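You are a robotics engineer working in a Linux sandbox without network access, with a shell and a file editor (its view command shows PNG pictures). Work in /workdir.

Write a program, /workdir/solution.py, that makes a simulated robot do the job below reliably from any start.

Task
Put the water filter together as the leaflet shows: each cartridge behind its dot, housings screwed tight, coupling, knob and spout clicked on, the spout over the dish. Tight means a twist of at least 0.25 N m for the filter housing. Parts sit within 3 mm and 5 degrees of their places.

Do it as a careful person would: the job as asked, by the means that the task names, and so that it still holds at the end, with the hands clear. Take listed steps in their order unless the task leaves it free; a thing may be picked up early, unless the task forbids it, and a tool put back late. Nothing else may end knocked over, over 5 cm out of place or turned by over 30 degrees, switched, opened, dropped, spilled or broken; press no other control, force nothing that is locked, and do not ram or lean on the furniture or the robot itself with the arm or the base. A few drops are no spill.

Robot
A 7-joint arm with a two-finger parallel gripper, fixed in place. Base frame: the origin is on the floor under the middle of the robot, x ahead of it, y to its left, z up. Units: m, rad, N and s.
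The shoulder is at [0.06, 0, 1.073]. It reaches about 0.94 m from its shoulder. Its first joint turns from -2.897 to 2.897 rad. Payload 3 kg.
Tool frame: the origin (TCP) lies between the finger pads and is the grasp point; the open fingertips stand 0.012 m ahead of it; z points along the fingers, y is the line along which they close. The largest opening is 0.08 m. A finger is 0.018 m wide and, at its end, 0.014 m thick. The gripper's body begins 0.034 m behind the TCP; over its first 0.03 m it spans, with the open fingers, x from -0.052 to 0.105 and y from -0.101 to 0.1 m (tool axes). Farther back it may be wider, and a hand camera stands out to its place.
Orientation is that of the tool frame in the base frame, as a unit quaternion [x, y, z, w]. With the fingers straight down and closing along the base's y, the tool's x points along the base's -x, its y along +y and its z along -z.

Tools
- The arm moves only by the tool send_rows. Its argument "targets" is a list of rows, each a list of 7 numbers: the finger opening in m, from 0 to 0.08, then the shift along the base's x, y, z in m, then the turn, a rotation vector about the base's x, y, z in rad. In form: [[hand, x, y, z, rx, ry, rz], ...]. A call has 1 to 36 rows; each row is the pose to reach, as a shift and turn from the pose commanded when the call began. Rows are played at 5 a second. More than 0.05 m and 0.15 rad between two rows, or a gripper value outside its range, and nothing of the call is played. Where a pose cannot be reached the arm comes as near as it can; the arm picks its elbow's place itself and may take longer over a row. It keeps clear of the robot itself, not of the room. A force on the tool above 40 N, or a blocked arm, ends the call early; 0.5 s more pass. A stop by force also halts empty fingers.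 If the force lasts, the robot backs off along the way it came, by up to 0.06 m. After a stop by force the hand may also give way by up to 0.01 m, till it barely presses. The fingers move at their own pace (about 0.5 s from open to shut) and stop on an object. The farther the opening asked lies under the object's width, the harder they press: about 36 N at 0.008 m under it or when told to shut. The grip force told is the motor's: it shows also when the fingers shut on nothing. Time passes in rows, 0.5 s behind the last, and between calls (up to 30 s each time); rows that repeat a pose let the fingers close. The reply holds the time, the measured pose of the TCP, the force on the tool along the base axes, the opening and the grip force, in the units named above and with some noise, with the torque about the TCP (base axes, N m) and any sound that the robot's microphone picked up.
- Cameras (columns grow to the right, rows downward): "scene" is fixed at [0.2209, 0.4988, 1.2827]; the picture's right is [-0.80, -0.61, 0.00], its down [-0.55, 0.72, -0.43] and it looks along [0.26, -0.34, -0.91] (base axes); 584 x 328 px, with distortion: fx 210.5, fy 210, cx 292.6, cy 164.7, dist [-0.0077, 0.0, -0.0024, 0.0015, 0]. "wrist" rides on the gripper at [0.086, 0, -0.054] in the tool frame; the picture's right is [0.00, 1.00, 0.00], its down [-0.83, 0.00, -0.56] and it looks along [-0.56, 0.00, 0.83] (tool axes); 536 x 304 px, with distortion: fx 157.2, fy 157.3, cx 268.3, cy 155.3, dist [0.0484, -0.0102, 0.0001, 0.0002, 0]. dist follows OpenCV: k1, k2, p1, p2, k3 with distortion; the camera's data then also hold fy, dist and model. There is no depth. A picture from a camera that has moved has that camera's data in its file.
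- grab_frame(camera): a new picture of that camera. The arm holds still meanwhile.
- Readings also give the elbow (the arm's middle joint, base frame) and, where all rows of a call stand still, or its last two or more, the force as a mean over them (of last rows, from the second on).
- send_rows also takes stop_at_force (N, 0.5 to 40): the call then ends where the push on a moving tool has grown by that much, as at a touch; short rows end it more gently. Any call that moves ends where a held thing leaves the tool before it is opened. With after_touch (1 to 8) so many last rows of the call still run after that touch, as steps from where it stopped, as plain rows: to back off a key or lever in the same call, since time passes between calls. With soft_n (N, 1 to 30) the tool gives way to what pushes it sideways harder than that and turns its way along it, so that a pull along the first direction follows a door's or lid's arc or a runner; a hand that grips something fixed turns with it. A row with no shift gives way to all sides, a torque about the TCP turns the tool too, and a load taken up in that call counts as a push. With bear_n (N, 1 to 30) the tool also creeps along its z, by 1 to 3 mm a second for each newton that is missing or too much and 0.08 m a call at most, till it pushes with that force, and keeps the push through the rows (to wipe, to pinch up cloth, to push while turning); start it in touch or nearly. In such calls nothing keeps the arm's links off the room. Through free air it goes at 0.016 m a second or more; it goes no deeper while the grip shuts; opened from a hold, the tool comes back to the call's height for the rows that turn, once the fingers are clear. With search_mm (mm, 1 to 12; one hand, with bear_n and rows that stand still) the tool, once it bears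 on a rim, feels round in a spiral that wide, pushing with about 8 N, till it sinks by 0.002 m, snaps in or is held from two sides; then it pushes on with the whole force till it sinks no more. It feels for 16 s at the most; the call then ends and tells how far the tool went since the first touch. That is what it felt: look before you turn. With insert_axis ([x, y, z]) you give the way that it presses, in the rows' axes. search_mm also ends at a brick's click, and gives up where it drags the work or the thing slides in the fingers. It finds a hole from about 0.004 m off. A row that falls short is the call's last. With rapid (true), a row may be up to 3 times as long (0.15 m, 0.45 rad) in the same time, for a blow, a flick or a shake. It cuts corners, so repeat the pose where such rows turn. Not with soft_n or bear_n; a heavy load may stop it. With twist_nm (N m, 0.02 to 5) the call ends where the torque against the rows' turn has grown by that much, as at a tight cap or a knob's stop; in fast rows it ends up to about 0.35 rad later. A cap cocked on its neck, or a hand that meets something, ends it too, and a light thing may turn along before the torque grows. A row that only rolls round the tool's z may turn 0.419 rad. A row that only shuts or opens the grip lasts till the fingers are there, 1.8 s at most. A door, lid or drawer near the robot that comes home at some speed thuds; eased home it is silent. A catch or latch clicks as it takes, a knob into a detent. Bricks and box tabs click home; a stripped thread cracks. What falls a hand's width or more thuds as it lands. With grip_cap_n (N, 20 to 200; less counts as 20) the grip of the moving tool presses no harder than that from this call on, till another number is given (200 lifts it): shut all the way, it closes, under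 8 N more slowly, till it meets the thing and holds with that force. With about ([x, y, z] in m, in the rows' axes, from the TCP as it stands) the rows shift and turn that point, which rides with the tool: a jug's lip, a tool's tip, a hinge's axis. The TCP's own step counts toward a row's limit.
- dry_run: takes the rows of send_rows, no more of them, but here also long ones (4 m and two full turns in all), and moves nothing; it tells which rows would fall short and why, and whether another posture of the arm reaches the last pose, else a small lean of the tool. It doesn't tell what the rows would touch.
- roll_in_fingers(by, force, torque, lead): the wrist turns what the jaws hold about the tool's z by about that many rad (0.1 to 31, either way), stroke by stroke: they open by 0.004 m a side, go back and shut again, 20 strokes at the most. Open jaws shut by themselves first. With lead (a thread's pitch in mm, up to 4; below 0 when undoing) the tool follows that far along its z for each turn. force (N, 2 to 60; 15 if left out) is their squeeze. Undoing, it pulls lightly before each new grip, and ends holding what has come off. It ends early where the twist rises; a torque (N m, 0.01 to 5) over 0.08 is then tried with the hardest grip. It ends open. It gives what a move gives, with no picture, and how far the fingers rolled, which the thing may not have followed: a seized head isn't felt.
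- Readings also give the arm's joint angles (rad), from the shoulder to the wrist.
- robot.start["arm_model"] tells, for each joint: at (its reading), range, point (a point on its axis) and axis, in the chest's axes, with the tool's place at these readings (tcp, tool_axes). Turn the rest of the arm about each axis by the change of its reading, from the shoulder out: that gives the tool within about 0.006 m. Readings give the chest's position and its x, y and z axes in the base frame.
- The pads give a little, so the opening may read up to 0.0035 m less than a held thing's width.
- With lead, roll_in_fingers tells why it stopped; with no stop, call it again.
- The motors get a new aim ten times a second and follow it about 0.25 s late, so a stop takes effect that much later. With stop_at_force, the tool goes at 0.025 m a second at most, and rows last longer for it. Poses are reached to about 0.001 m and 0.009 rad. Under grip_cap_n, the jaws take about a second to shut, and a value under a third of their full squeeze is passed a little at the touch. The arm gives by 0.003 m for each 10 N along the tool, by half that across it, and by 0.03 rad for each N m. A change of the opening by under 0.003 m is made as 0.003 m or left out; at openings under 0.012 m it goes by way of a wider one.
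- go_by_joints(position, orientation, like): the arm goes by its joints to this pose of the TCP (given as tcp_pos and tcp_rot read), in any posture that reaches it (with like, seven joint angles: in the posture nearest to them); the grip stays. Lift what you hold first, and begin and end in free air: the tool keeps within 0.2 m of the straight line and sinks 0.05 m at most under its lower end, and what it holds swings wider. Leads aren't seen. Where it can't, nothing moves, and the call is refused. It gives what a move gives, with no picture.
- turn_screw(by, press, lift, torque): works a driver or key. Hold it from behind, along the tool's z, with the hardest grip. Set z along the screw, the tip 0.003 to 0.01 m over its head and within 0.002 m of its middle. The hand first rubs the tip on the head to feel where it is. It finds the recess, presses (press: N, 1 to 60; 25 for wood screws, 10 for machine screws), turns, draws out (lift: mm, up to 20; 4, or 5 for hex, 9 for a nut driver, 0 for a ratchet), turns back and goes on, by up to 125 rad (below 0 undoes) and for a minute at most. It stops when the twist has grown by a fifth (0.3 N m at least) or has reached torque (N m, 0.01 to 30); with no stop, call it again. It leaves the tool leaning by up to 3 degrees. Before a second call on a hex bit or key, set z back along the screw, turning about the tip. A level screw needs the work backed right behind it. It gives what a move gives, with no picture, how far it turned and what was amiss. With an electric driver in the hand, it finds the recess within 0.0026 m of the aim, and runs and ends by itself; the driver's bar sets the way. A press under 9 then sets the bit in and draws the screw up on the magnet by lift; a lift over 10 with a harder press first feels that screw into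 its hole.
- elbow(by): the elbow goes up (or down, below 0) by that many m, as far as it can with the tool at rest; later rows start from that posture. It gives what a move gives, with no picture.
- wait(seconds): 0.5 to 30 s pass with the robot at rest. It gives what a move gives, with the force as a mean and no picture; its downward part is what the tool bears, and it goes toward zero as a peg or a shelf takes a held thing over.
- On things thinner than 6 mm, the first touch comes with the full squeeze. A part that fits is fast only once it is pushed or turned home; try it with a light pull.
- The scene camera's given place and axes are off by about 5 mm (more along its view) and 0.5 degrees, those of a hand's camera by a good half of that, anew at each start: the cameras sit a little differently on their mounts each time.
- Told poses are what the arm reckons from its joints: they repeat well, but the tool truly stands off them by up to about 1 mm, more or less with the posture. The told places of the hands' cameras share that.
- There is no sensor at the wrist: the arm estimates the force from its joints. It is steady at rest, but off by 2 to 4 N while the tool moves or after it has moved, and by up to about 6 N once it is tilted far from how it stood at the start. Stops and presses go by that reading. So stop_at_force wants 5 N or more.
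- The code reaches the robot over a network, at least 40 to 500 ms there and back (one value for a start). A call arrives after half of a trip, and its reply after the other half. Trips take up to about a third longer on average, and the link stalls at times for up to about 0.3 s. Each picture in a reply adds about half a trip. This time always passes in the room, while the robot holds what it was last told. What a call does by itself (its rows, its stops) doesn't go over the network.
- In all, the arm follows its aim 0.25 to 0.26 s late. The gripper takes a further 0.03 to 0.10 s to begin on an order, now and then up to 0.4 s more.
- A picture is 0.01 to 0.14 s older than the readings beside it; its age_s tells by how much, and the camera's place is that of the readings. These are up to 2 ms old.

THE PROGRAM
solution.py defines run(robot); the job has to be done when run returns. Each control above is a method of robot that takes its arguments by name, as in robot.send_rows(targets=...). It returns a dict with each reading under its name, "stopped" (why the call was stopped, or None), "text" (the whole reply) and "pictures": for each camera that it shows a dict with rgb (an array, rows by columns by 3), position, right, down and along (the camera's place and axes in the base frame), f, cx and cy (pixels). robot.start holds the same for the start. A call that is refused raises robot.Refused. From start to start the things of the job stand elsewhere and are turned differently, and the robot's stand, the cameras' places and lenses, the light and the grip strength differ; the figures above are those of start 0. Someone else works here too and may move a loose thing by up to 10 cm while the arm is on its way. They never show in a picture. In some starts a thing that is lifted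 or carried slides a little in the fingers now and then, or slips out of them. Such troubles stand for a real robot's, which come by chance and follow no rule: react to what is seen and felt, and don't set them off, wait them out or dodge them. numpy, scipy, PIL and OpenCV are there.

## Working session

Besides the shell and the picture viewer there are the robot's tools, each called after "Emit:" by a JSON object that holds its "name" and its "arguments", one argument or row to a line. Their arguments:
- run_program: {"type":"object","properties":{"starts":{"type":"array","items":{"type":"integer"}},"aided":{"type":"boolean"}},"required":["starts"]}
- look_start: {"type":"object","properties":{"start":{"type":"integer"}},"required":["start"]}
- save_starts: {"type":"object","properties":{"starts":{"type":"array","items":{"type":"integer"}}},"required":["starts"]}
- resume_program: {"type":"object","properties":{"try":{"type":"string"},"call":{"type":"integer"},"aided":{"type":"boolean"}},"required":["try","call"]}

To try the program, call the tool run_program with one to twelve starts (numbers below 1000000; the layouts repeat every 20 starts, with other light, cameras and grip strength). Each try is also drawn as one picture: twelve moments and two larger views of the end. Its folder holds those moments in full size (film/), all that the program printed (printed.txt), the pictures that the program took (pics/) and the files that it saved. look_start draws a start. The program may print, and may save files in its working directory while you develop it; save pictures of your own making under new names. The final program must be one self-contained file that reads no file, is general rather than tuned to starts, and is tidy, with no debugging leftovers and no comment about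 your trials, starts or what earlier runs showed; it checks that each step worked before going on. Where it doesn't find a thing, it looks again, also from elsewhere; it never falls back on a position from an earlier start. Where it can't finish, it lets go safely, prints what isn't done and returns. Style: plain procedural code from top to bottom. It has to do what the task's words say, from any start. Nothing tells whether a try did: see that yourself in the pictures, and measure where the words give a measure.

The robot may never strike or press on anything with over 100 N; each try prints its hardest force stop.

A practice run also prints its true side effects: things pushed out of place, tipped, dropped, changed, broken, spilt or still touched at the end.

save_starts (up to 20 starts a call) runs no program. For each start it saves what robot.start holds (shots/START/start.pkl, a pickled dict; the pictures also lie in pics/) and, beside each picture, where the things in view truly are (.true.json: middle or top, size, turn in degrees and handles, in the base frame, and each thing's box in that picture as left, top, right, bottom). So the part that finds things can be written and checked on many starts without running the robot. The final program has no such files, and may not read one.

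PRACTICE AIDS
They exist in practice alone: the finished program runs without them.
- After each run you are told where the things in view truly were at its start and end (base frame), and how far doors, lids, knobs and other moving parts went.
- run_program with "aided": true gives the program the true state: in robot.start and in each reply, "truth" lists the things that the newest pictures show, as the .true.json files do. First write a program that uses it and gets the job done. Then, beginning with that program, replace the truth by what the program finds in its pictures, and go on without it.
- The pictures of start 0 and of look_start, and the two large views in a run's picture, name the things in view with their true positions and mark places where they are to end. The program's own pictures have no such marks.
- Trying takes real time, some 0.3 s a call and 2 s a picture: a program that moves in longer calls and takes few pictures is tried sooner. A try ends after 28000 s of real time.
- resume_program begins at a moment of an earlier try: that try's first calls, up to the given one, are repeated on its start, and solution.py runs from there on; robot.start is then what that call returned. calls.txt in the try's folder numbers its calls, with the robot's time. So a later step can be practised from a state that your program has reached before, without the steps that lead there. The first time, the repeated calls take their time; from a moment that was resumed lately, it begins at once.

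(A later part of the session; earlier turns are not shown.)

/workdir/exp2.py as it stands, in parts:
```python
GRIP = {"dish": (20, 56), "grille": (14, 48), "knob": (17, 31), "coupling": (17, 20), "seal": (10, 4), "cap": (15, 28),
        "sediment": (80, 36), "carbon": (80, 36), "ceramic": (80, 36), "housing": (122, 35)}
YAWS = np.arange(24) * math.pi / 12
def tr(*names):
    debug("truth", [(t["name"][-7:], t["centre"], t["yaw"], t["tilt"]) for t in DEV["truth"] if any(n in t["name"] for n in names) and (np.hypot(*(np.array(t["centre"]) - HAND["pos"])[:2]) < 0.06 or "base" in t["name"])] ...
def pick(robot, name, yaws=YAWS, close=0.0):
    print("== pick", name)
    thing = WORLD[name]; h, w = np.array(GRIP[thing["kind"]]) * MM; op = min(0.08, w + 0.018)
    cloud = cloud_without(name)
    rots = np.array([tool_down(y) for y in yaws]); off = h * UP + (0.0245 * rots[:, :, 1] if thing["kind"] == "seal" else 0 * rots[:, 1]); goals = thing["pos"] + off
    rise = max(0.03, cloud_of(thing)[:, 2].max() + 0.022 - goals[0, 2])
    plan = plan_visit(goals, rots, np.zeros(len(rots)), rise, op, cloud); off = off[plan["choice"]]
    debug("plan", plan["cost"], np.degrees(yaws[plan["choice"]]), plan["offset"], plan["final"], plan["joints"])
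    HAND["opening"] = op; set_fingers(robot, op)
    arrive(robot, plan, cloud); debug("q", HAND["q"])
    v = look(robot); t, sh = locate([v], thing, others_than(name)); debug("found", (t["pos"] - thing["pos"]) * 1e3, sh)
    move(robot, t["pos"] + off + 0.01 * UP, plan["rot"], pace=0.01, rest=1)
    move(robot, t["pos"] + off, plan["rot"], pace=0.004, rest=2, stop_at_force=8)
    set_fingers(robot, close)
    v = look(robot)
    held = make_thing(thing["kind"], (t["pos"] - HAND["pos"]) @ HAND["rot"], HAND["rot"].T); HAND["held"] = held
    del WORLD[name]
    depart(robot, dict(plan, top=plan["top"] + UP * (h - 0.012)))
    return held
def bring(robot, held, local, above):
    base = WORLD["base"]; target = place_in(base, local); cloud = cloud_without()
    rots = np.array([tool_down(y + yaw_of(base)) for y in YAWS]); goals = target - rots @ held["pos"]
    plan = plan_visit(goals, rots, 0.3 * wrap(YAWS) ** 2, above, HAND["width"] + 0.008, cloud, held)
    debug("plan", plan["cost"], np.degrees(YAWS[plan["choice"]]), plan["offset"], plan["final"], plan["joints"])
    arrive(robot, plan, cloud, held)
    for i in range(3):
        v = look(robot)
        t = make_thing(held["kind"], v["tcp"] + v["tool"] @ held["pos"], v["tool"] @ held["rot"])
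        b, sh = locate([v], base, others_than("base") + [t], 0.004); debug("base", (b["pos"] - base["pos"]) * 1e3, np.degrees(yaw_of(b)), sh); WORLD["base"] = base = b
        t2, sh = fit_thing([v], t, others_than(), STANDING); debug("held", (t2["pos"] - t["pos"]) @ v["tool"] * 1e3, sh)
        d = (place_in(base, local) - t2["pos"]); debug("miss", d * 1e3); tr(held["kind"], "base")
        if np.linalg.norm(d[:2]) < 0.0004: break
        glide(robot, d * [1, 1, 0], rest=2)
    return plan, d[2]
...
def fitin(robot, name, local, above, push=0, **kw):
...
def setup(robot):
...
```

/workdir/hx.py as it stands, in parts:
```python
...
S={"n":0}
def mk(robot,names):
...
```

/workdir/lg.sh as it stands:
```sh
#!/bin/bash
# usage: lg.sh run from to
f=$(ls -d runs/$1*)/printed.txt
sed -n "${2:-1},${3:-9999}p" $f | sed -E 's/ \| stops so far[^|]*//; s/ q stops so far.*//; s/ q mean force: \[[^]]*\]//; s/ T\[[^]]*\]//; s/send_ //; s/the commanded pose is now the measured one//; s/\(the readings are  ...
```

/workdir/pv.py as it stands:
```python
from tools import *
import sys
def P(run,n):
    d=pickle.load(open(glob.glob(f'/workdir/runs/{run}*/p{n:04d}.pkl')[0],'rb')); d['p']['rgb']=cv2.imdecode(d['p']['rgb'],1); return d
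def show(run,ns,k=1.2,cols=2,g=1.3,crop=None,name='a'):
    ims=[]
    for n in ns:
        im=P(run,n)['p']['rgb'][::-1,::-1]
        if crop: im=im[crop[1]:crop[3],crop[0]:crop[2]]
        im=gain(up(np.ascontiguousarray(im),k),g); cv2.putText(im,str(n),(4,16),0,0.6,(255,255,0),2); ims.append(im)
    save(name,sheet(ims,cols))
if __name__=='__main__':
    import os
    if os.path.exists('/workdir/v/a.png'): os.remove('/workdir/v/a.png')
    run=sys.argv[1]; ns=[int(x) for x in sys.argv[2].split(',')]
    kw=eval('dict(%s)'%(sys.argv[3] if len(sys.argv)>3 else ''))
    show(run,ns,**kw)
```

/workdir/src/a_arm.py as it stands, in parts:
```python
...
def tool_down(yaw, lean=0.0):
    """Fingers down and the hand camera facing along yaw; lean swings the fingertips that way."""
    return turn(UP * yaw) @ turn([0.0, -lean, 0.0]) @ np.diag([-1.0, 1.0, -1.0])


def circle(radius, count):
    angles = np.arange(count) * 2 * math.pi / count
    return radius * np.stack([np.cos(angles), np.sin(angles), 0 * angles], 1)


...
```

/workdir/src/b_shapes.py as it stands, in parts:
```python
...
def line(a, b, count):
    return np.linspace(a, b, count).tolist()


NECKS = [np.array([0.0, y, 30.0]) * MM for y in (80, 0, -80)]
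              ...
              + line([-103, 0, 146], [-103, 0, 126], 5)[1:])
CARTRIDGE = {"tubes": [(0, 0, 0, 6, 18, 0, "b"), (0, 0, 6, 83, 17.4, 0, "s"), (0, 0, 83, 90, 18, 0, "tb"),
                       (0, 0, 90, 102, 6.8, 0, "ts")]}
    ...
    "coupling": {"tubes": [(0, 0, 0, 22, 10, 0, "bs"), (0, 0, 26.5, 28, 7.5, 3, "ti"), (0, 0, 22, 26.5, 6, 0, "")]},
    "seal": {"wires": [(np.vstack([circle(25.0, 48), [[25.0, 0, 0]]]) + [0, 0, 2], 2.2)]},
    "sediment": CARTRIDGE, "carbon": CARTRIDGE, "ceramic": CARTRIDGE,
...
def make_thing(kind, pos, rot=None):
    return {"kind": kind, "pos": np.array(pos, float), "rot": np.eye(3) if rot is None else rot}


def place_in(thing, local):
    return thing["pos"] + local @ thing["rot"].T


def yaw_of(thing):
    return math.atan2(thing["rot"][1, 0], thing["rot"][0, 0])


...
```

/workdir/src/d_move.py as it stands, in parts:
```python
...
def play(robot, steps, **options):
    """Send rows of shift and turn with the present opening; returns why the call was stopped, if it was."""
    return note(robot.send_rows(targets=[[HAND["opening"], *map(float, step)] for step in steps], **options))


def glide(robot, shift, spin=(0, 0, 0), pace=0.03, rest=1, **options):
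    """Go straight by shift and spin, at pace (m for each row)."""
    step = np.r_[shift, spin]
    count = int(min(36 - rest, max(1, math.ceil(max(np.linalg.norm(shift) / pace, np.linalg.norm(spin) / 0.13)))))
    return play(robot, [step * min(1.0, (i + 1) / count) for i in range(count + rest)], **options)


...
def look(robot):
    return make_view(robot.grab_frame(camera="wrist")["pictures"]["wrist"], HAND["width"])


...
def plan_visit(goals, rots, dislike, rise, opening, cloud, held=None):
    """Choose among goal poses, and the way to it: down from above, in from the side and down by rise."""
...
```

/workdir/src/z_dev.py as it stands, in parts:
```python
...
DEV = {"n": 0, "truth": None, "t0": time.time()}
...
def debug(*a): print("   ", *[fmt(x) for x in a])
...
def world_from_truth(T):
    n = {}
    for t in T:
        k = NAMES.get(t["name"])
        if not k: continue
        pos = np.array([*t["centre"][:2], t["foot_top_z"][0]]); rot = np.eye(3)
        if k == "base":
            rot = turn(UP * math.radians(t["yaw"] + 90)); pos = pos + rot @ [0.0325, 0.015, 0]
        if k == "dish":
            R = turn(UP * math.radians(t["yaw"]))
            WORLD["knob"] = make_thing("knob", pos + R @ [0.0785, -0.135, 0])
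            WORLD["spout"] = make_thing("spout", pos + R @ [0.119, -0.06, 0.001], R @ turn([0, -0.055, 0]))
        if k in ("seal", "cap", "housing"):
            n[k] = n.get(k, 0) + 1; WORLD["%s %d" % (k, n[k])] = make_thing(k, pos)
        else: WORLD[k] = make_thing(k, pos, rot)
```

View /workdir/v/a.png

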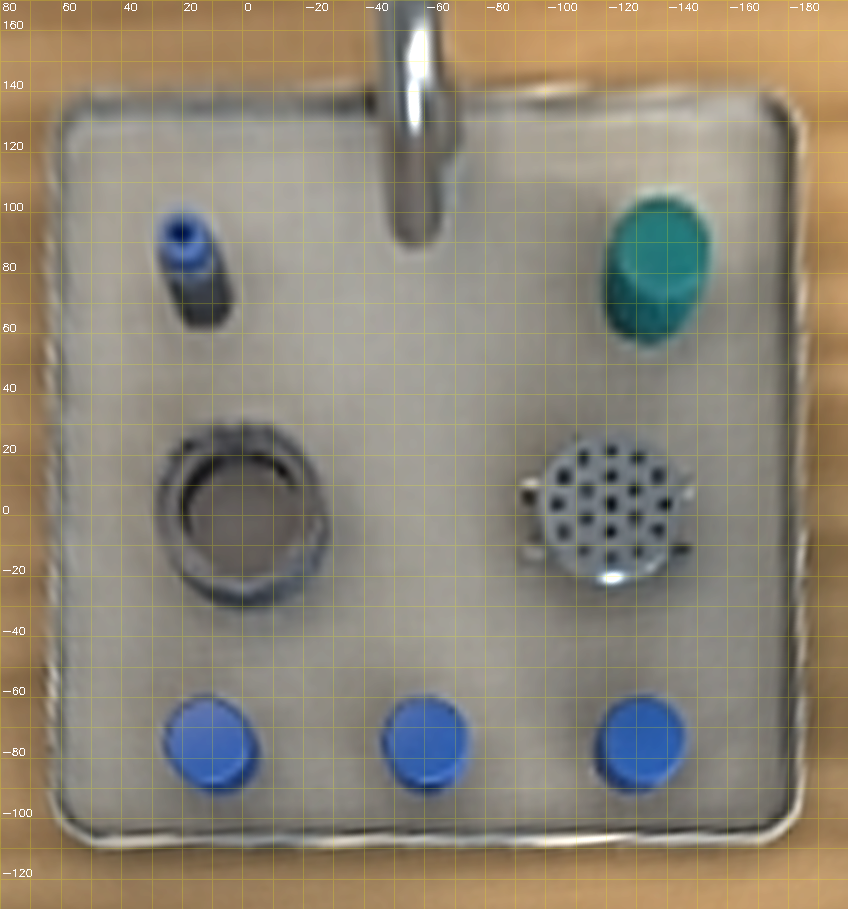

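```bash
cd /workdir; python3 - <<'E'
s=open('src/b_shapes.py').read()
s=s.replace('''    "seal": {"wires": [(np.vstack([circle(25.0, 48), [[25.0, 0, 0]]]) + [0, 0, 2], 2.2)]},''','''    "seal": {"tubes": [(0, 0, 0, 4, 27, 23, "tib")]},
    "tray": {"wires": [(np.array(line(a, b, 23)), 2.0) for a, b in RIM]},''')
s=s.replace('''CARTRIDGE = {''','''RIM = [([123 * s, -110, 10], [123 * s, 110, 10]) for s in (1, -1)] + [([-110, 123 * s, 10], [110, 123 * s, 10]) for s in (1, -1)]
CARTRIDGE = {''')
open('src/b_shapes.py','w').write(s)
s=open('src/z_dev.py').read()
s=s.replace('''            WORLD["knob"] =''','''            WORLD["small tray"] = make_thing("tray", pos + R @ [0.015, -0.06, -0.004], R)
            WORLD["knob"] =''')
open('src/z_dev.py','w').write(s)
s=open('exp2.py').read()
s=s.replace("def pick(robot, name, yaws=YAWS, close=0.0):","def pick(robot, name, yaws=YAWS, close=0.0, leans=(0,)):")
s=s.replace("rots = np.array([tool_down(y) for y in yaws]); off","rots = np.array([tool_down(y, l) for l in leans for y in yaws]); dis = np.repeat(np.abs(leans) * 2, len(yaws)); yaws = np.tile(yaws, len(leans)); off")
s=s.replace("plan_visit(goals, rots, np.zeros(len(rots)), rise, op, cloud); off","plan_visit(goals, rots, dis, rise, op, cloud); debug('lean', dis[plan['choice']] / 2); off")
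s=s.replace("rots = np.array([tool_down(y + yaw_of(base)) for y in YAWS])","lean = math.asin(-held['rot'][0, 2]); debug('lean', lean); rots = np.array([tool_down(y + yaw_of(base), lean) for y in YAWS]); debug('up', (rots[0] @ held['rot'])[:, 2])")
open('exp2.py','w').write(s)
E
tail -3 runs/012_start0/calls.txt
cat src/[a-d]_*.py src/z_dev.py consts.py exp2.py - > solution.py <<'E'
def near(kind, y): return min((n for n in WORLD if kind in n), key=lambda n: abs(WORLD[n]["pos"][1] - y))
def run(robot):
    robot = setup(robot); HAND["opening"] = 0.048
    WORLD[near("seal", 0.467)]["pos"] = place_in(WORLD["base"], NECKS[1])
    play(robot, np.zeros((10, 6)), bear_n=28); look(robot); tr("seal")
    glide(robot, UP * 0.02); look(robot); tr("seal"); glide(robot, UP * 0.13)
    fitin(robot, "carbon", NECKS[1], 0.022)
    fitin(robot, near("cap", -0.104), NECKS[1] + UP * 0.09, 0.018, 18, leans=(0, -0.15, -0.3, -0.45))
    name = near("housing", 0.376)
    held = pick(robot, name)
    plan, dz = bring(robot, held, NECKS[1] + UP * 0.004, 0.115)
    debug("dz", dz, HAND["pos"])
E
```

```text
149 249.4 s grab_frame
150 251.4 s send_rows
151 251.8 s grab_frame
```

Emit:
{"name": "resume_program", "arguments": {
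  "try": "012_start0",
  "call": 148,
  "aided": true
}}

```text
start 0: the program ran to its end; ended at 388 s after 75 calls; force stops 5, the hardest at 70 N; side effects: filter core1 is still touched; picture: runs/013_start0/film.png
truly, at the start (base frame, m): water filter base middle [0.464, 0.142, 0.744], turned -86.0 degrees; housing seal middle [0.297, 0.552, 0.734], turned -2.0 degrees; sediment cartridge middle [0.371, 0.384, 0.775], turned -2.0 degrees; cartridge cap middle [0.318, -0.104, 0.733], turned -5.0 degrees; housing seal middle [0.294, 0.467, 0.734], turned -2.0 degrees; carbon cartridge middle [0.376, 0.544, 0.775], turned -2.0 degrees; cartridge cap middle [0.312, -0.174, 0.733], turned -5.0 degrees; housing seal middle [0.291, 0.382, 0.734], turned -2.0 degrees; ceramic cartridge middle [0.374, 0.464, 0.775], turned -2.0 degrees; cartridge cap middle [0.306, -0.243, 0.733], turned -5.0 degrees; drip dish middle [0.392, -0.12, 0.733], turned -5.0 degrees; drip grille middle [0.382, -0.24, 0.736], turned -5.0 degrees; filter housing middle [0.457, 0.546, 0.79], turned -2.0 degrees; filter housing middle [0.453, 0.461, 0.79], turned -2.0 degrees; filter housing middle [0.45, 0.376, 0.79], turned -2.0 degrees; inlet coupling middle [0.471, -0.112, 0.738], turned -5.0 degrees
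truly, at the end (base frame, m): water filter base middle [0.588, 0.336, 0.744], turned -88.0 degrees; housing seal middle [0.297, 0.592, 0.734], turned 27.0 degrees; sediment cartridge middle [0.443, 0.481, 0.775], turned 27.0 degrees; cartridge cap middle [0.448, 0.135, 0.733], turned -15.0 degrees; housing seal middle [0.621, 0.35, 0.752], turned -30.0 degrees; carbon cartridge middle [0.502, 0.147, 0.963], turned 1.0 degrees; cartridge cap middle [0.431, 0.067, 0.733], turned -15.0 degrees; housing seal middle [0.374, 0.441, 0.734], turned 27.0 degrees; ceramic cartridge middle [0.407, 0.553, 0.775], turned 27.0 degrees; cartridge cap middle [0.413, -0.001, 0.733], turned -15.0 degrees; drip dish middle [0.548, 0.206, 0.737], turned 44.0 degrees; drip grille middle [0.548, 0.206, 0.746], turned -106.0 degrees; filter housing middle [0.44, 0.664, 0.79], turned 27.0 degrees; filter housing middle [0.478, 0.588, 0.79], turned 27.0 degrees; filter housing middle [0.516, 0.513, 0.79], turned 27.0 degrees; inlet coupling middle [0.615, 0.481, 0.764], turned 87.0 degrees
49, 0.284, 0.017, 2.255, -0.01, 0.602, -0.003]
#61 look
    found [-1.9156, 0.9679, 0.0] 0.1946
#62 send_  t369 p[0.4481, 0.3777, 0.8565] F[-2.1, 0.4, -4.0] T[0.02, -0.3, -0.08] w0.0526 q stops so far: 5, the hardest at 70 N
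#63 send_ {'stop_at_force': 8} t371 p[0.4487, 0.3765, 0.8459] F[-3.2, 0.1, -2.0] T[-0.06, -0.33, 0.03] w0.0526 q mean force: [-2.87, 0.27, -1.93] | stops so far: 5, the hardest at 70 N
#64 send_  t373 p[0.4487, 0.3765, 0.8454] F[-2.9, 0.1, -1.3] T[-0.07, -0.3, 0.03] w0.0349 q mean force: [-2.97, 0.23, -1.46] | stops so far: 5, the hardest at 70 N
#65 look
#66 send_  t375 p[0.4481, 0.3762, 0.877] F[-1.1, 1.3, -4.5] T[0.02, -0.2, -0.11] w0.0349 q stops so far: 5, the hardest at 70 N
#67 send_  t377 p[0.4484, 0.376, 1.0366] F[-1.3, 0.6, -4.4] T[0.0, -0.22, -0.02] w0.0348 q stops so far: 5, the hardest at 70 N
    lean -0.0007671
    up [0.0001, -0.0018, 1.0]
    plan 5.087e-07 0 [0.0, 0.0, 0.0] [0.3295, 0.112, -0.0001, 2.5219, 0.0006, 0.5087, 0.2563] [0.3295, -0.2076, -0.0001, 2.398, 0.0003, 0.9522, 0.2566]
    travel 0 False
#68 go_by  t379 p[0.4996, 0.1493, 1.0359] F[-2.4, 0.7, -4.8] T[-0.07, -0.26, 0.04] w0.0348 q[0.3, -0.2, -0.0, 2.4, -0.0, 1.0, 0.3] stops so far: 5, the hardest at 70 N
#69 send_  t381 p[0.4982, 0.1509, 0.9908] F[-2.1, 1.4, -3.5] T[-0.05, -0.25, -0.05] w0.0348 q mean force: [-2.02, 1.48, -3.02] | stops so far: 5, the hardest at 70 N
#70 look
    base [3.4204, 0.3603, 0.0] 3.045 0.07459
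    held [0.9601, 0.3894, 0.0017] 0.1579
    miss [4.9821, -0.6878, -115.4138]
    truth [('er base', [0.588, 0.336, 0.744], -88.0, 0)]
#71 send_  t383 p[0.503, 0.1504, 0.9905] F[-1.7, 1.0, -4.1] T[-0.2, -0.19, -0.05] w0.0348 q mean force: [-1.44, 1.03, -4.02] | stops so far: 5, the hardest at 70 N
#72 look
    base [0.0879, 0.0107, 0.0] 2.08 0.06512
    held [-0.7693, -0.4836, -0.0019] 0.1307
    miss [-1.5514, 0.6997, -115.1834]
    truth [('er base', [0.588, 0.336, 0.744], -88.0, 0)]
#73 send_  t385 p[0.5022, 0.1513, 0.9907] F[-1.9, 0.2, -5.0] T[0.05, -0.18, -0.1] w0.0348 q mean force: [-1.76, 0.31, -4.77] | stops so far: 5, the hardest at 70 N
#74 look
    base [-1.6165, -2.3978, 0.0] 2.593 0.05963
    held [0.9918, 0.7021, 0.0022] 0.1429
    miss [-0.3456, -3.7585, -115.19]
    truth [('er base', [0.588, 0.336, 0.744], -88.0, 0)]
#75 send_  t388 p[0.5012, 0.1473, 0.9913] F[-1.4, 0.9, -2.2] T[-0.07, -0.19, -0.04] w0.0348 q mean force: [-1.45, 1.0, -2.36] | stops so far: 5, the hardest at 70 N
    dz -0.1152 [0.5012, 0.1473, 0.9913]
```

```bash
cd /workdir; W=170 ./lg.sh 013 1 8;  W=170 ./lg.sh 013 40 105
```

```text
#1 {'bear_n': 28} t250 p[0.497, 0.1581, 0.767] F[-1.4, 0.2, -0.3] w0.0485| stopped in row 3: the force on the tool passed its limit at 40 N ; 
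    truth [('ng seal', [0.497, 0.156, 0.752], -29.0, 0)]
#3  t252 p[0.497, 0.1578, 0.7867] F[-2.1, 0.3, -1.3] w0.0485
    truth [('ng seal', [0.497, 0.156, 0.752], -29.0, 0)]
#5  t255 p[0.497, 0.1583, 0.9165] F[-1.7, 1.3, -1.5] w0.0485
== pick carbon
    miss [0.3558, -0.2489, -22.3537]
    truth [('er base', [0.465, 0.142, 0.744], -87.0, 0), ('rtridge', [0.494, 0.157, 0.824], 1.0, 1)]
#21  t283 p[0.4942, 0.158, 0.852] F[-0.4, 0.1, -2.5] w0.0351
    base [-0.0246, -0.0107, 0.0] 3.694 0.6779
    held [-0.9725, 0.7196, 0.0055] 0.4951
    miss [0.2887, -0.2375, -22.3573]
    truth [('er base', [0.465, 0.142, 0.744], -87.0, 0), ('rtridge', [0.494, 0.157, 0.824], 1.0, 1)]
    expect z 0.8296
#23 {'stop_at_force': 8} t287 p[0.4948, 0.1578, 0.8293] F[-0.5, 0.9, 2.4] w0.0351
    left -0.3427
#25  t289 p[0.4953, 0.1586, 0.8293] F[-0.4, 3.8, -2.2] w0.0648
#26  t291 p[0.4939, 0.1575, 0.8469] F[-2.2, 1.4, -0.8] w0.065
    truth [('er base', [0.465, 0.142, 0.744], -87.0, 0), ('rtridge', [0.495, 0.142, 0.819], 0.0, 1)]
    placed [0.1372, 0.6184, -0.8401] 0.184
#28  t293 p[0.4938, 0.1575, 0.851] F[-1.5, 3.9, -3.4] w0.0651
#29  t295 p[0.4931, 0.158, 0.9887] F[-0.9, -0.1, -2.8] w0.0651
== pick cap 1
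    lean 0
    plan 1.708 345 [0.035, 0.0, 0.0] [0.9438, 0.6456, -0.8647, 2.7944, 1.7754, 0.4866, -1.3487] [1.9519, 0.7713, -2.1157, 2.918, 0.8616, 0.9035, -0.6839]
#30  t298 p[0.4939, 0.1579, 0.9887] F[-0.8, 1.0, -2.0] w0.0461
    travel 20 False
#31 go_by  t303 p[0.3527, -0.1037, 0.9272] F[-0.1, 0.9, -2.4] w0.0461 q[1.9, 0.8, -2.1, 2.9, 0.9, 0.9, -0.7] stops so far: 1, the hardest at 40 N
#32  t305 p[0.3546, -0.1048, 0.8026] F[-1.5, -0.3, 0.1] w0.046
    q [1.131, 0.33, -1.168, 2.869, 1.143, 0.328, -0.873]
    found [-1.1131, 2.2126, 0.0] 0.7143
#34  t307 p[0.3521, -0.1095, 0.8026] F[-2.1, 1.6, 2.4] w0.0462
#35 {'stop_at_force': 8} t309 p[0.3516, -0.1093, 0.8029] F[-1.3, 0.0, 1.4] w0.0461
#36  t310 p[0.3517, -0.1084, 0.8032] F[-1.9, 1.3, -0.9] w0.0345
#38  t312 p[0.3517, -0.1085, 0.8032] F[-1.6, 0.8, -1.0] w0.0345
#39  t314 p[0.3755, -0.1087, 0.803] F[-1.7, 1.3, -1.0] w0.0345
== place cap 1
    lean 0.009358
    up [0.0016, -0.0249, 0.9997]
    plan 2.969e-06 0 [0.0, 0.0, 0.0] [0.3309, 0.0876, 0.0001, 2.4023, -0.004, 0.6429, 0.2696] [0.331, -0.0518, 0.0002, 2.3465, -0.0032, 0.8382, 0.2687]
    travel 18.08 True
#40 go_by  t316 p[0.3915, -0.0716, 0.803] F[-1.8, 0.1, -2.2] w0.0345 q[1.2, 0.4, -1.1, 2.8, 1.0, 0.3, -0.7] stops so far: 5, the hardest at 70 N | stopped: the force on t
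    base [-2.6025, -0.4766, 0.0] 4.661 0.7554
    held [0.9805, 0.3612, -0.0128] 0.2182
    miss [138.7186, 224.0253, 115.8107]
    truth [('er base', [0.465, 0.142, 0.744], -87.0, 0)]
#42  t320 p[0.5276, 0.1482, 0.8034] F[-7.3, -11.2, 1.5] w0.0345
    base [4.2253, -2.8212, 0.0] 3.934 0.04296
    held [0.0, 0.0, 0.0] 0
    miss [6.9048, 4.0827, 115.1778]
    truth [('er base', [0.583, 0.331, 0.744], -88.0, 0)]
#44  t322 p[0.534, 0.1532, 0.8034] F[-8.3, -8.6, 2.3] w0.0345
    base [1.1786, -4.3617, 0.0] 4.152 0.04988
    held [0.0, 0.0, 0.0] 0
    miss [1.8699, -5.6869, 115.0092]
    truth [('er base', [0.588, 0.336, 0.744], -88.0, 0)]
#46  t324 p[0.5378, 0.1509, 0.8031] F[-4.9, -2.8, -1.0] w0.0345
    expect z 0.9181
#47 {'stop_at_force': 8} t332 p[0.5385, 0.1507, 0.9151] F[-1.9, 0.8, -2.9] w0.0344
    left -3.009
#48 {'bear_n': 6.0} t335 p[0.5382, 0.1504, 0.8944] F[-0.1, 1.1, -1.5] w0.0344
    left -23.71
#49 {'bear_n': 12.0} t337 p[0.5384, 0.1486, 0.8569] F[-0.8, 2.4, -1.4] w0.0344
    left -61.21
```

```bash
cd /workdir; sed -n 170,173p runs/013_start0/calls.txt; cat hx.py - > solution.py <<'E'
def run(robot):
    rows,rep=mk(robot,["carbon"])
    rows(0.043); rows(0.0); rows(0.043); rows(0.0); rows(0.043)
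    rows(0.043,(0,0,-0.004),4); rows(0.043,(0,0,-0.004),4); rows(0.05); rows(0.05,(0,0,0.008),2)
    for i in range(3):
        rows(0.0,pic=False); rows(0.043,spin=(0,0,0.0)); rows(0.043,(0,0,-0.004),4,spin=(0,0,0.1))
E
```

```text
170 283.3 s grab_frame
171 286.7 s send_rows
172 287.1 s grab_frame
173 289.4 s send_rows
```

Emit:
{"name": "resume_program", "arguments": {
  "try": "013_start0",
  "call": 171,
  "aided": true
}}

```text
start 0: the program ran to its end; ended at 335 s after 33 calls; force stops 1, the hardest at 40 N; side effects: filter core1 is still touched; picture: runs/014_start0/film.png
truly, at the start (base frame, m): water filter base middle [0.464, 0.142, 0.744], turned -86.0 degrees; housing seal middle [0.297, 0.552, 0.734], turned -2.0 degrees; sediment cartridge middle [0.371, 0.384, 0.775], turned -2.0 degrees; cartridge cap middle [0.318, -0.104, 0.733], turned -5.0 degrees; housing seal middle [0.294, 0.467, 0.734], turned -2.0 degrees; carbon cartridge middle [0.376, 0.544, 0.775], turned -2.0 degrees; cartridge cap middle [0.312, -0.174, 0.733], turned -5.0 degrees; housing seal middle [0.291, 0.382, 0.734], turned -2.0 degrees; ceramic cartridge middle [0.374, 0.464, 0.775], turned -2.0 degrees; cartridge cap middle [0.306, -0.243, 0.733], turned -5.0 degrees; drip dish middle [0.392, -0.12, 0.733], turned -5.0 degrees; drip grille middle [0.382, -0.24, 0.736], turned -5.0 degrees; filter housing middle [0.457, 0.546, 0.79], turned -2.0 degrees; filter housing middle [0.453, 0.461, 0.79], turned -2.0 degrees; filter housing middle [0.45, 0.376, 0.79], turned -2.0 degrees; inlet coupling middle [0.471, -0.112, 0.738], turned -5.0 degrees
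truly, at the end (base frame, m): water filter base middle [0.465, 0.142, 0.744], turned -87.0 degrees; housing seal middle [0.297, 0.552, 0.734], turned -2.0 degrees; sediment cartridge middle [0.371, 0.384, 0.775], turned -2.0 degrees; cartridge cap middle [0.318, -0.104, 0.733], turned -5.0 degrees; housing seal middle [0.497, 0.157, 0.752], turned -29.0 degrees; carbon cartridge middle [0.497, 0.154, 0.802], turned 18.0 degrees; cartridge cap middle [0.312, -0.174, 0.733], turned -5.0 degrees; housing seal middle [0.291, 0.382, 0.734], turned -2.0 degrees; ceramic cartridge middle [0.374, 0.464, 0.775], turned -2.0 degrees; cartridge cap middle [0.306, -0.243, 0.733], turned -5.0 degrees; drip dish middle [0.427, 0.011, 0.737], turned 45.0 degrees; drip grille middle [0.427, 0.012, 0.746], turned -105.0 degrees; filter housing middle [0.457, 0.546, 0.79], turned -2.0 degrees; filter housing middle [0.453, 0.461, 0.79], turned -2.0 degrees; filter housing middle [0.45, 0.376, 0.79], turned -2.0 degrees; inlet coupling middle [0.488, 0.287, 0.764], turned 88.0 degrees
1 (0.043, (0, 0, 0), {}) t289 [0.4948, 0.1582, 0.8293] [-1.4, 3.2, -1.6] T -0.01 w 0.0429 0.1 [('tridge', [0.495, 0.154, 0.802], '', 1.0, 2)] 
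2 (0.0, (0, 0, 0), {}) t291 [0.4949, 0.1581, 0.8293] [-2.6, 1.7, -1.6] T -0.04 w 0.0348 36.1 [('tridge', [0.495, 0.157, 0.801], '', 1.0, 1)] 
3 (0.043, (0, 0, 0), {}) t294 [0.495, 0.1582, 0.8292] [-2.2, 3.6, -2.5] T -0.05 w 0.0427 0.0 [('tridge', [0.496, 0.154, 0.801], '', 1.0, 2)] 
4 (0.0, (0, 0, 0), {}) t296 [0.4949, 0.158, 0.8292] [-1.3, 0.1, -1.6] T -0.01 w 0.0348 35.5 [('tridge', [0.495, 0.157, 0.801], '', 1.0, 1)] 
5 (0.043, (0, 0, 0), {}) t299 [0.495, 0.1582, 0.8291] [-1.4, 1.5, -2.7] T 0.0 w 0.0426 0.1 [('tridge', [0.496, 0.154, 0.801], '', 1.0, 2)] 
6 (0.043, (0, 0, -0.004), {}) t302 [0.4954, 0.1579, 0.829] [-2.8, 0.6, 6.6] T -0.08 w 0.0427 0.0 [('tridge', [0.496, 0.154, 0.801], '', 1.0, 2)] 
7 (0.043, (0, 0, -0.004), {}) t304 [0.4956, 0.1579, 0.8289] [-2.7, -0.4, 13.7] T -0.18 w 0.0428 0.2 [('tridge', [0.496, 0.154, 0.801], '', 1.0, 2)] 
8 (0.05, (0, 0, 0), {}) t308 [0.4957, 0.1583, 0.8289] [-2.0, 2.9, -3.0] T -0.06 w 0.0494 0.1 [('tridge', [0.496, 0.153, 0.802], '', 1.0, 4)] 
9 (0.05, (0, 0, 0.008), {}) t310 [0.4949, 0.1583, 0.8296] [-0.4, 3.2, -1.3] T 0.04 w 0.0494 0.0 [('tridge', [0.496, 0.153, 0.803], '', 1.0, 4)] 
10 (0.0, (0, 0, 0), {}) t313 [0.4946, 0.1578, 0.8293] [-2.2, 1.9, -3.1] T -0.05 w 0.0348 35.5 [] 
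11 (0.043, (0, 0, 0), {}) t315 [0.4948, 0.158, 0.8292] [-0.6, 2.9, -3.9] T -0.09 w 0.0426 0.1 [('tridge', [0.495, 0.154, 0.802], '', 1.0, 2)] 
12 (0.043, (0, 0, -0.004), {}) t318 [0.4949, 0.1587, 0.8291] [-3.4, 1.5, 6.9] T -0.09 w 0.0427 0.0 [('tridge', [0.496, 0.155, 0.801], '', 7.0, 1)] 
13 (0.0, (0, 0, 0), {}) t321 [0.4953, 0.1579, 0.8292] [-1.0, 0.3, 7.5] T -0.08 w 0.0348 35.6 [] 
14 (0.043, (0, 0, 0), {}) t323 [0.4952, 0.1582, 0.8292] [-2.0, 1.9, -1.1] T -0.04 w 0.0427 0.1 [('tridge', [0.496, 0.154, 0.801], '', 7.0, 2)] 
15 (0.043, (0, 0, -0.004), {}) t326 [0.4956, 0.1581, 0.8289] [-5.4, 0.9, 15.2] T -0.13 w 0.0428 0.1 [('tridge', [0.496, 0.155, 0.802], '', 12.0, 2)] 
16 (0.0, (0, 0, 0), {}) t329 [0.4956, 0.1573, 0.829] [-4.3, 1.2, 17.2] T -0.12 w 0.0348 35.7 [] 
17 (0.043, (0, 0, 0), {}) t331 [0.4953, 0.1573, 0.829] [-0.9, 1.6, -2.7] T 0.01 w 0.0427 0.0 [('tridge', [0.496, 0.154, 0.802], '', 12.0, 3)] 
18 (0.043, (0, 0, -0.004), {}) t334 [0.4964, 0.1577, 0.8288] [-6.5, -3.0, 23.9] T -0.19 w 0.0429 0.7 [('tridge', [0.497, 0.154, 0.802], '', 18.0, 3)]
```

```bash
cd /workdir; sed -n 152,156p runs/011_start0/calls.txt; cat hx.py - > solution.py <<'E'
def run(robot):
    p=np.array(robot.start["tcp_pos"]); rng=np.random.default_rng(1)
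    def go(o,to=None,n=3,**k):
        d=np.zeros(3) if to is None else to-S["p"]
        r=robot.send_rows(targets=[[o,*map(float,d*min(1,(i+1)/n)),0,0,0] for i in range(n+2)],**k); S["p"]=np.array(r["tcp_pos"]); return r
    def where():
        return [(t["centre"],t["tilt"]) for t in robot.grab_frame(camera="wrist")["truth"] if "carbon" in t["name"]]
    S["p"]=p; c=np.array([0.4958,0.1578,0.7495])
    for h in (72,72,72,72,75,75,75,93,93,93,87,87,87,80,80,80):
        o=np.r_[rng.uniform(-1.5,1.5,2),h]*1e-3
        go(0.06,c+o); r=go(0.0); go(0.0,c+o+[0,0,0.004]); r2=go(0.0,c+o-[0,0,0.001]); go(0.045); a=where(); go(0.08); b=where()
        print(h,np.round(o[:2]*1e3,1),r["width"],r2["width"],a,b)
E
```

```text
152 264.7 s grab_frame
153 267.1 s send_rows
154 268.5 s send_rows
155 268.9 s grab_frame
156 270.2 s send_rows
```

Emit:
{"name": "resume_program", "arguments": {
  "try": "011_start0",
  "call": 154,
  "aided": true
}}

```text
start 0: the program ran to its end; ended at 483 s after 128 calls; force stops 0; side effects: none; picture: runs/015_start0/film.png
truly, at the start (base frame, m): water filter base middle [0.464, 0.142, 0.744], turned -86.0 degrees; housing seal middle [0.297, 0.552, 0.734], turned -2.0 degrees; sediment cartridge middle [0.371, 0.384, 0.775], turned -2.0 degrees; cartridge cap middle [0.318, -0.104, 0.733], turned -5.0 degrees; housing seal middle [0.294, 0.467, 0.734], turned -2.0 degrees; carbon cartridge middle [0.376, 0.544, 0.775], turned -2.0 degrees; cartridge cap middle [0.312, -0.174, 0.733], turned -5.0 degrees; housing seal middle [0.291, 0.382, 0.734], turned -2.0 degrees; ceramic cartridge middle [0.374, 0.464, 0.775], turned -2.0 degrees; cartridge cap middle [0.306, -0.243, 0.733], turned -5.0 degrees; drip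 dish middle [0.392, -0.12, 0.733], turned -5.0 degrees; drip grille middle [0.382, -0.24, 0.736], turned -5.0 degrees; filter housing middle [0.457, 0.546, 0.79], turned -2.0 degrees; filter housing middle [0.453, 0.461, 0.79], turned -2.0 degrees; filter housing middle [0.45, 0.376, 0.79], turned -2.0 degrees; inlet coupling middle [0.471, -0.112, 0.738], turned -5.0 degrees
truly, at the end (base frame, m): water filter base middle [0.464, 0.141, 0.744], turned -87.0 degrees; housing seal middle [0.297, 0.552, 0.734], turned -2.0 degrees; sediment cartridge middle [0.371, 0.384, 0.775], turned -2.0 degrees; cartridge cap middle [0.318, -0.104, 0.733], turned -5.0 degrees; housing seal middle [0.496, 0.155, 0.766], turned -29.0 degrees; carbon cartridge middle [0.495, 0.165, 0.803], turned -4.0 degrees; cartridge cap middle [0.312, -0.174, 0.733], turned -5.0 degrees; housing seal middle [0.291, 0.382, 0.734], turned -2.0 degrees; ceramic cartridge middle [0.374, 0.464, 0.775], turned -2.0 degrees; cartridge cap middle [0.306, -0.243, 0.733], turned -5.0 degrees; drip dish middle [0.427, 0.01, 0.737], turned 45.0 degrees; drip grille middle [0.427, 0.01, 0.746], turned -105.0 degrees; filter housing middle [0.457, 0.546, 0.79], turned -2.0 degrees; filter housing middle [0.453, 0.461, 0.79], turned -2.0 degrees; filter housing middle [0.45, 0.376, 0.79], turned -2.0 degrees; inlet coupling middle [0.488, 0.285, 0.764], turned 88.0 degrees
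72 [0.  1.4] 0.035 0.035 [([0.495, 0.156, 0.801], 0)] [([0.495, 0.156, 0.801], 0)]
72 [-1.1  1.3] 0.035 0.035 [([0.495, 0.157, 0.801], 0)] [([0.495, 0.157, 0.801], 0)]
72 [-0.6 -0.2] 0.0349 0.0349 [([0.496, 0.157, 0.801], 0)] [([0.496, 0.157, 0.801], 0)]
72 [ 1.  -0.3] 0.0349 0.0349 [([0.496, 0.157, 0.801], 0)] [([0.496, 0.157, 0.801], 0)]
75 [ 0.1 -1.4] 0.0349 0.0349 [([0.496, 0.155, 0.801], 0)] [([0.496, 0.155, 0.801], 0)]
75 [0.8 0.1] 0.0349 0.0349 [([0.497, 0.156, 0.801], 0)] [([0.497, 0.156, 0.801], 0)]
75 [-0.5  0.9] 0.0349 0.0349 [([0.497, 0.157, 0.801], 0)] [([0.497, 0.157, 0.801], 0)]
93 [-0.6 -0.1] 0.0345 0.0345 [([0.497, 0.157, 0.801], 0)] [([0.497, 0.157, 0.801], 0)]
93 [-1.1 -0.3] 0.0345 0.0345 [([0.496, 0.157, 0.801], 0)] [([0.496, 0.157, 0.801], 0)]
93 [-0.9 -0.7] 0.0345 0.0345 [([0.496, 0.156, 0.801], 0)] [([0.496, 0.156, 0.801], 0)]
87 [ 0.8 -0.7] 0.0348 0.0347 [([0.495, 0.157, 0.801], 0)] [([0.495, 0.157, 0.801], 0)]
87 [-0.   1.4] 0.0347 0.0347 [([0.496, 0.157, 0.801], 0)] [([0.496, 0.157, 0.801], 0)]
87 [1.4 0.7] 0.0349 0.0348 [([0.496, 0.157, 0.801], 0)] [([0.496, 0.157, 0.801], 0)]
80 [ 0.1 -0.7] 0.0349 0.0349 [([0.497, 0.155, 0.801], 0)] [([0.497, 0.155, 0.801], 0)]
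80 [-1.   1.4] 0.0343 0.0343 [([0.496, 0.161, 0.802], 4)] [([0.495, 0.171, 0.807], 17)]
80 [ 0.  -1.2] 0.0345 0.0344 [([0.496, 0.159, 0.803], 4)] [([0.495, 0.169, 0.808], 17)]
```

```bash
cd /workdir
sed -i 's/"sediment": (80, 36), "carbon": (80, 36), "ceramic": (80, 36)/"sediment": (73, 36), "carbon": (73, 36), "ceramic": (73, 36)/' exp2.py
python3 - <<'E'
s=open('/workdir/src/z_dev.py').read()
s=s.replace('''            return r
        return call''','''                if DEV.get("strict") and "passed its limit" in r["text"]: raise SystemExit("hard stop")
            return r
        return call''')
open('/workdir/src/z_dev.py','w').write(s)
E
cat src/[a-d]_*.py src/z_dev.py consts.py exp2.py - > solution.py <<'E'
def near(kind, y): return min((n for n in WORLD if kind in n), key=lambda n: abs(WORLD[n]["pos"][1] - y))
def run(robot):
    robot = setup(robot); HAND["opening"] = 0.048; DEV["strict"] = 1
    WORLD[near("seal", 0.467)]["pos"] = place_in(WORLD["base"], NECKS[1])
    fitin(robot, "carbon", NECKS[1], 0.022)
    fitin(robot, near("cap", -0.243), NECKS[1] + UP * 0.09, 0.018, 18, leans=(0, -0.15, -0.3, -0.45))
    name = near("housing", 0.376)
    held = pick(robot, name)
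    plan, dz = bring(robot, held, NECKS[1] + UP * 0.004, 0.115)
    debug("dz", dz, HAND["pos"])
E
```

```text
(no output)
```

Emit:
{"name": "resume_program", "arguments": {
  "try": "013_start0",
  "call": 153,
  "aided": true
}}

```text
start 0: the program ran to its end; ended at 367 s after 68 calls; force stops 1, the hardest at 40 N; side effects: filter housing2 is still touched; picture: runs/016_start0/film.png
truly, at the start (base frame, m): water filter base middle [0.464, 0.142, 0.744], turned -86.0 degrees; housing seal middle [0.297, 0.552, 0.734], turned -2.0 degrees; sediment cartridge middle [0.371, 0.384, 0.775], turned -2.0 degrees; cartridge cap middle [0.318, -0.104, 0.733], turned -5.0 degrees; housing seal middle [0.294, 0.467, 0.734], turned -2.0 degrees; carbon cartridge middle [0.376, 0.544, 0.775], turned -2.0 degrees; cartridge cap middle [0.312, -0.174, 0.733], turned -5.0 degrees; housing seal middle [0.291, 0.382, 0.734], turned -2.0 degrees; ceramic cartridge middle [0.374, 0.464, 0.775], turned -2.0 degrees; cartridge cap middle [0.306, -0.243, 0.733], turned -5.0 degrees; drip dish middle [0.392, -0.12, 0.733], turned -5.0 degrees; drip grille middle [0.382, -0.24, 0.736], turned -5.0 degrees; filter housing middle [0.457, 0.546, 0.79], turned -2.0 degrees; filter housing middle [0.453, 0.461, 0.79], turned -2.0 degrees; filter housing middle [0.45, 0.376, 0.79], turned -2.0 degrees; inlet coupling middle [0.471, -0.112, 0.738], turned -5.0 degrees
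truly, at the end (base frame, m): water filter base middle [0.465, 0.142, 0.744], turned -87.0 degrees; housing seal middle [0.297, 0.552, 0.734], turned -2.0 degrees; sediment cartridge middle [0.371, 0.384, 0.775], turned -2.0 degrees; cartridge cap middle [0.318, -0.104, 0.733], turned -5.0 degrees; housing seal middle [0.497, 0.156, 0.752], turned -29.0 degrees; carbon cartridge middle [0.496, 0.157, 0.801], turned 3.0 degrees; cartridge cap middle [0.312, -0.174, 0.733], turned -5.0 degrees; housing seal middle [0.291, 0.382, 0.734], turned -2.0 degrees; ceramic cartridge middle [0.374, 0.464, 0.775], turned -2.0 degrees; cartridge cap middle [0.496, 0.157, 0.851], turned 16.0 degrees; drip dish middle [0.427, 0.011, 0.737], turned 45.0 degrees; drip grille middle [0.427, 0.011, 0.746], turned -105.0 degrees; filter housing middle [0.457, 0.546, 0.79], turned -2.0 degrees; filter housing middle [0.453, 0.461, 0.79], turned -2.0 degrees; filter housing middle [0.492, 0.156, 0.935], turned -43.0 degrees; inlet coupling middle [0.489, 0.286, 0.764], turned 88.0 degrees
 p[0.4508, 0.3795, 0.856] F[-3.6, 0.4, -3.0] T[0.04, -0.3, 0.04] w0.0534 q stops so far: 1, the hardest at 40 N
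#57 send_ {'stop_at_force': 8} t352 p[0.4507, 0.3788, 0.846] F[-1.7, 1.2, -1.4] T[-0.17, -0.29, 0.02] w0.0535 q mean force: [-1.33, 1.32, -1.35] | stops so far: 1, the hardest at 40 N
#58 send_  t354 p[0.451, 0.3787, 0.8462] F[-2.1, 1.2, 1.3] T[-0.17, -0.33, -0.05] w0.0507 q mean force: [-1.92, 1.26, 0.05] | stops so far: 1, the hardest at 40 N
#59 look
#60 send_  t356 p[0.4502, 0.3785, 0.876] F[-1.7, -0.2, -2.8] T[0.13, -0.18, -0.12] w0.0507 q stops so far: 1, the hardest at 40 N
#61 send_  t358 p[0.4504, 0.3786, 1.0367] F[-1.5, -0.3, -3.2] T[0.01, -0.13, -0.03] w0.0507 q stops so far: 1, the hardest at 40 N
    lean -0.001847
    up [-0.0, 0.0008, 1.0]
    plan 2.175e-07 0 [0.0, 0.0, 0.0] [0.3478, 0.1095, -0.0001, 2.5218, 0.0011, 0.5122, 0.2825] [0.3478, -0.2089, -0.0001, 2.3967, 0.0006, 0.9557, 0.283]
    travel 0 False
#62 go_by  t360 p[0.4963, 0.1581, 1.0378] F[-2.0, 0.0, -1.9] T[0.07, -0.17, 0.07] w0.0507 q[0.4, -0.2, -0.0, 2.4, 0.0, 1.0, 0.3] stops so far: 1, the hardest at 40 N
#63 send_  t362 p[0.4955, 0.1582, 0.9911] F[-2.4, 1.4, -3.1] T[-0.13, -0.3, -0.02] w0.0507 q mean force: [-2.19, 1.05, -3.26] | stops so far: 1, the hardest at 40 N
#64 look
    base [-0.6576, -0.447, 0.0] 3.679 0.6062
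    held [-1.018, 0.0244, 0.0004] 0.3155
    miss [-1.5461, 0.0126, -114.5634]
    truth [('er base', [0.465, 0.142, 0.744], -87.0, 0), ('ng seal', [0.497, 0.156, 0.752], -29.0, 0), ('housing', [0.494, 0.157, 0.935], -43.0, 1)]
#65 send_  t364 p[0.4941, 0.1584, 0.9909] F[-1.5, 0.0, -3.7] T[0.07, -0.21, -0.07] w0.0507 q mean force: [-1.65, 0.25, -3.71] | stops so far: 1, the hardest at 40 N
#66 look
    base [0.1545, 0.0171, 0.0] 3.666 0.6261
    held [-1.6132, -0.0414, 0.0013] 0.385
    miss [-0.7165, -0.2735, -114.4772]
    truth [('er base', [0.465, 0.142, 0.744], -87.0, 0), ('ng seal', [0.497, 0.156, 0.752], -29.0, 0), ('housing', [0.493, 0.157, 0.935], -43.0, 1)]
#67 send_  t366 p[0.4934, 0.1578, 0.9906] F[-1.2, -0.8, -0.6] T[0.13, -0.08, -0.07] w0.0507 q mean force: [-1.26, -0.75, -1.14] | stops so far: 1, the hardest at 40 N
#68 look
    base [-0.0845, -0.0273, 0.0] 3.538 0.6527
    held [-1.8234, -0.0562, 0.0016] 0.4225
    miss [-0.1256, 0.3571, -114.2824]
    truth [('er base', [0.465, 0.142, 0.744], -87.0, 0), ('ng seal', [0.497, 0.156, 0.752], -29.0, 0), ('housing', [0.492, 0.156, 0.935], -43.0, 1)]
    dz -0.1143 [0.4934, 0.1578, 0.9906]
```

```bash
cd /workdir; W=150 ./lg.sh 016 36 100
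```

```text
#16 {'stop_at_force': 8} t285 p[0.4957, 0.158, 0.823] F[-1.6, 0.8, 3.5] w0.035
    left -0.1173
#18  t287 p[0.4957, 0.158, 0.823] F[-0.7, 1.7, -1.6] w0.065
#19  t289 p[0.4955, 0.1577, 0.8402] F[-1.2, 1.4, -2.5] w0.065
    truth [('er base', [0.465, 0.142, 0.744], -87.0, 0), ('rtridge', [0.495, 0.156, 0.801], 1.0, 0)]
    placed [-1.2777, 0.0448, 1.3509] 0.64
#21  t291 p[0.4952, 0.1576, 0.845] F[-2.0, 2.1, -1.6] w0.065
#22  t292 p[0.4944, 0.1578, 0.9827] F[-1.2, 3.6, -2.4] w0.065
== pick cap 3
    lean 0
    plan 0.406 345 [0.0, 0.0, 0.0] [-0.7796, 0.3898, 0.0002, 2.8065, 0.0003, -0.0546, -0.518] [-0.7795, -0.3568, 0.0, 2.8761, 0.0001, 0.6224, -0.5178]
#23  t294 p[0.4948, 0.158, 0.9827] F[-1.7, 3.1, -2.8] w0.046
    travel 0 False
#24 go_by  t297 p[0.3057, -0.2432, 0.9272] F[-2.6, 1.4, -2.0] w0.046 q[-0.8, -0.4, -0.0, 2.9, -0.0, 0.6, -0.5] stops so far: 1, the hardest at 40 N
#25  t300 p[0.3061, -0.2423, 0.7692] F[-1.8, 1.4, -3.1] w0.046
    q [-0.757, 0.262, -0.005, 2.847, 0.063, 0.03, -0.564]
    found [-1.7177, 1.6109, 0.0] 0.625
#27  t302 p[0.3045, -0.2419, 0.7488] F[-1.7, 1.2, -2.3] w0.046
#28 {'stop_at_force': 8} t304 p[0.3044, -0.2419, 0.7393] F[-0.3, 0.0, -1.8] w0.046
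#29  t306 p[0.3043, -0.242, 0.7393] F[-0.5, -0.7, -2.3] w0.0266
#31  t308 p[0.3041, -0.2409, 0.7681] F[-1.3, 2.6, -2.1] w0.0266
#32  t310 p[0.304, -0.2413, 0.9306] F[-2.2, 0.2, -3.0] w0.0266
== place cap 3
    lean -0.00793
    up [0.0001, -0.0011, 1.0]
    plan 0.1077 0 [0.0, 0.0, 0.0] [0.3475, 0.1661, 0.0003, 2.518, 0.0049, 0.4652, 0.2796] [0.3475, -0.0192, 0.0, 2.4999, 0.0036, 0.6686, 0.2809]
    travel 0 False
#33 go_by  t313 p[0.4957, 0.1582, 0.931] F[-1.3, -0.9, -3.1] w0.0266 q[0.2, -0.0, 0.1, 2.5, 0.0, 0.7, 0.3] stops so far: 1, the hardest at 40 N
#34  t315 p[0.4957, 0.1578, 0.8721] F[-1.5, 1.1, -1.5] w0.0266
    base [-0.2114, -0.1509, 0.0] 3.672 0.7111
    held [-2.0509, 1.2235, -0.0165] 0.5806
    miss [-2.1845, -1.1886, -17.0971]
    truth [('er base', [0.465, 0.142, 0.744], -87.0, 0), ('dge cap', [0.498, 0.157, 0.866], 15.0, 0)]
#36  t317 p[0.4941, 0.1569, 0.8724] F[-1.3, 1.3, -3.3] w0.0266
    base [0.2151, -0.0576, 0.0] 3.649 0.6497
    held [-2.1192, 1.2041, -0.0178] 0.6129
    miss [-0.722, -0.0163, -16.975]
    truth [('er base', [0.465, 0.142, 0.744], -87.0, 0), ('dge cap', [0.496, 0.156, 0.866], 15.0, 0)]
#38  t320 p[0.4928, 0.1571, 0.8725] F[-0.1, 0.9, -2.0] w0.0266
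    base [0.0301, 0.1256, 0.0] 3.674 0.6911
    held [-2.2098, 1.1529, -0.0187] 0.5484
    miss [0.618, -0.1275, -16.8686]
    truth [('er base', [0.465, 0.142, 0.744], -87.0, 0), ('dge cap', [0.495, 0.156, 0.866], 15.0, 0)]
#40  t322 p[0.4935, 0.157, 0.8723] F[-1.7, -0.1, -1.2] w0.0266
    expect z 0.8554
#41 {'stop_at_force': 8} t324 p[0.4945, 0.1572, 0.8573] F[-0.2, 1.2, 1.3] w0.0265
    left 1.869
#42 {'bear_n': 6.0} t327 p[0.495, 0.1574, 0.8573] F[-1.5, 0.4, 5.7] w0.0265
    left 1.869
#43 {'bear_n': 12.0} t329 p[0.4955, 0.1577, 0.8575] F[-2.7, -1.5, 11.4] w0.0265
    left 2.069
#44 {'bear_n': 18.0} t332 p[0.4962, 0.1575, 0.8569] F[-3.6, 0.5, 17.7] w0.0265
    left 1.469
#45  t334 p[0.4949, 0.1573, 0.8569] F[-2.2, 0.2, 7.3] w0.0264
    left 1.469
#47  t336 p[0.4946, 0.1572, 0.857] F[-1.8, 1.7, -2.4] w0.0564
#48  t338 p[0.4946, 0.1572, 0.8733] F[-2.7, 0.2, -1.4] w0.0564
```

```bash
cd /workdir; python3 pv.py 016 46,49,55,59,68 "k=1.5,cols=4,crop=(168,0,368,304)"; tail -22 runs/016_start0/calls.txt | tr '\n' ';'
```

```text
200 336.3 s send_rows;201 337.8 s send_rows;202 338.2 s grab_frame;203 339.5 s send_rows;204 340.8 s send_rows;205 342.4 s send_rows;206 344.9 s go_by_joints;207 347.6 s send_rows;208 348.0 s grab_frame;209 350.0 s send_rows;210 351.8 s send_rows;211 353.5 s send_rows;212 353.9 s grab_frame;213 355.6 s send_rows;214 357.7 s send_rows;215 359.7 s go_by_joints;216 361.6 s send_rows;217 362.0 s grab_frame;218 363.8 s send_rows;219 364.2 s grab_frame;220 366.0 s send_rows;221 366.4 s grab_frame;
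```

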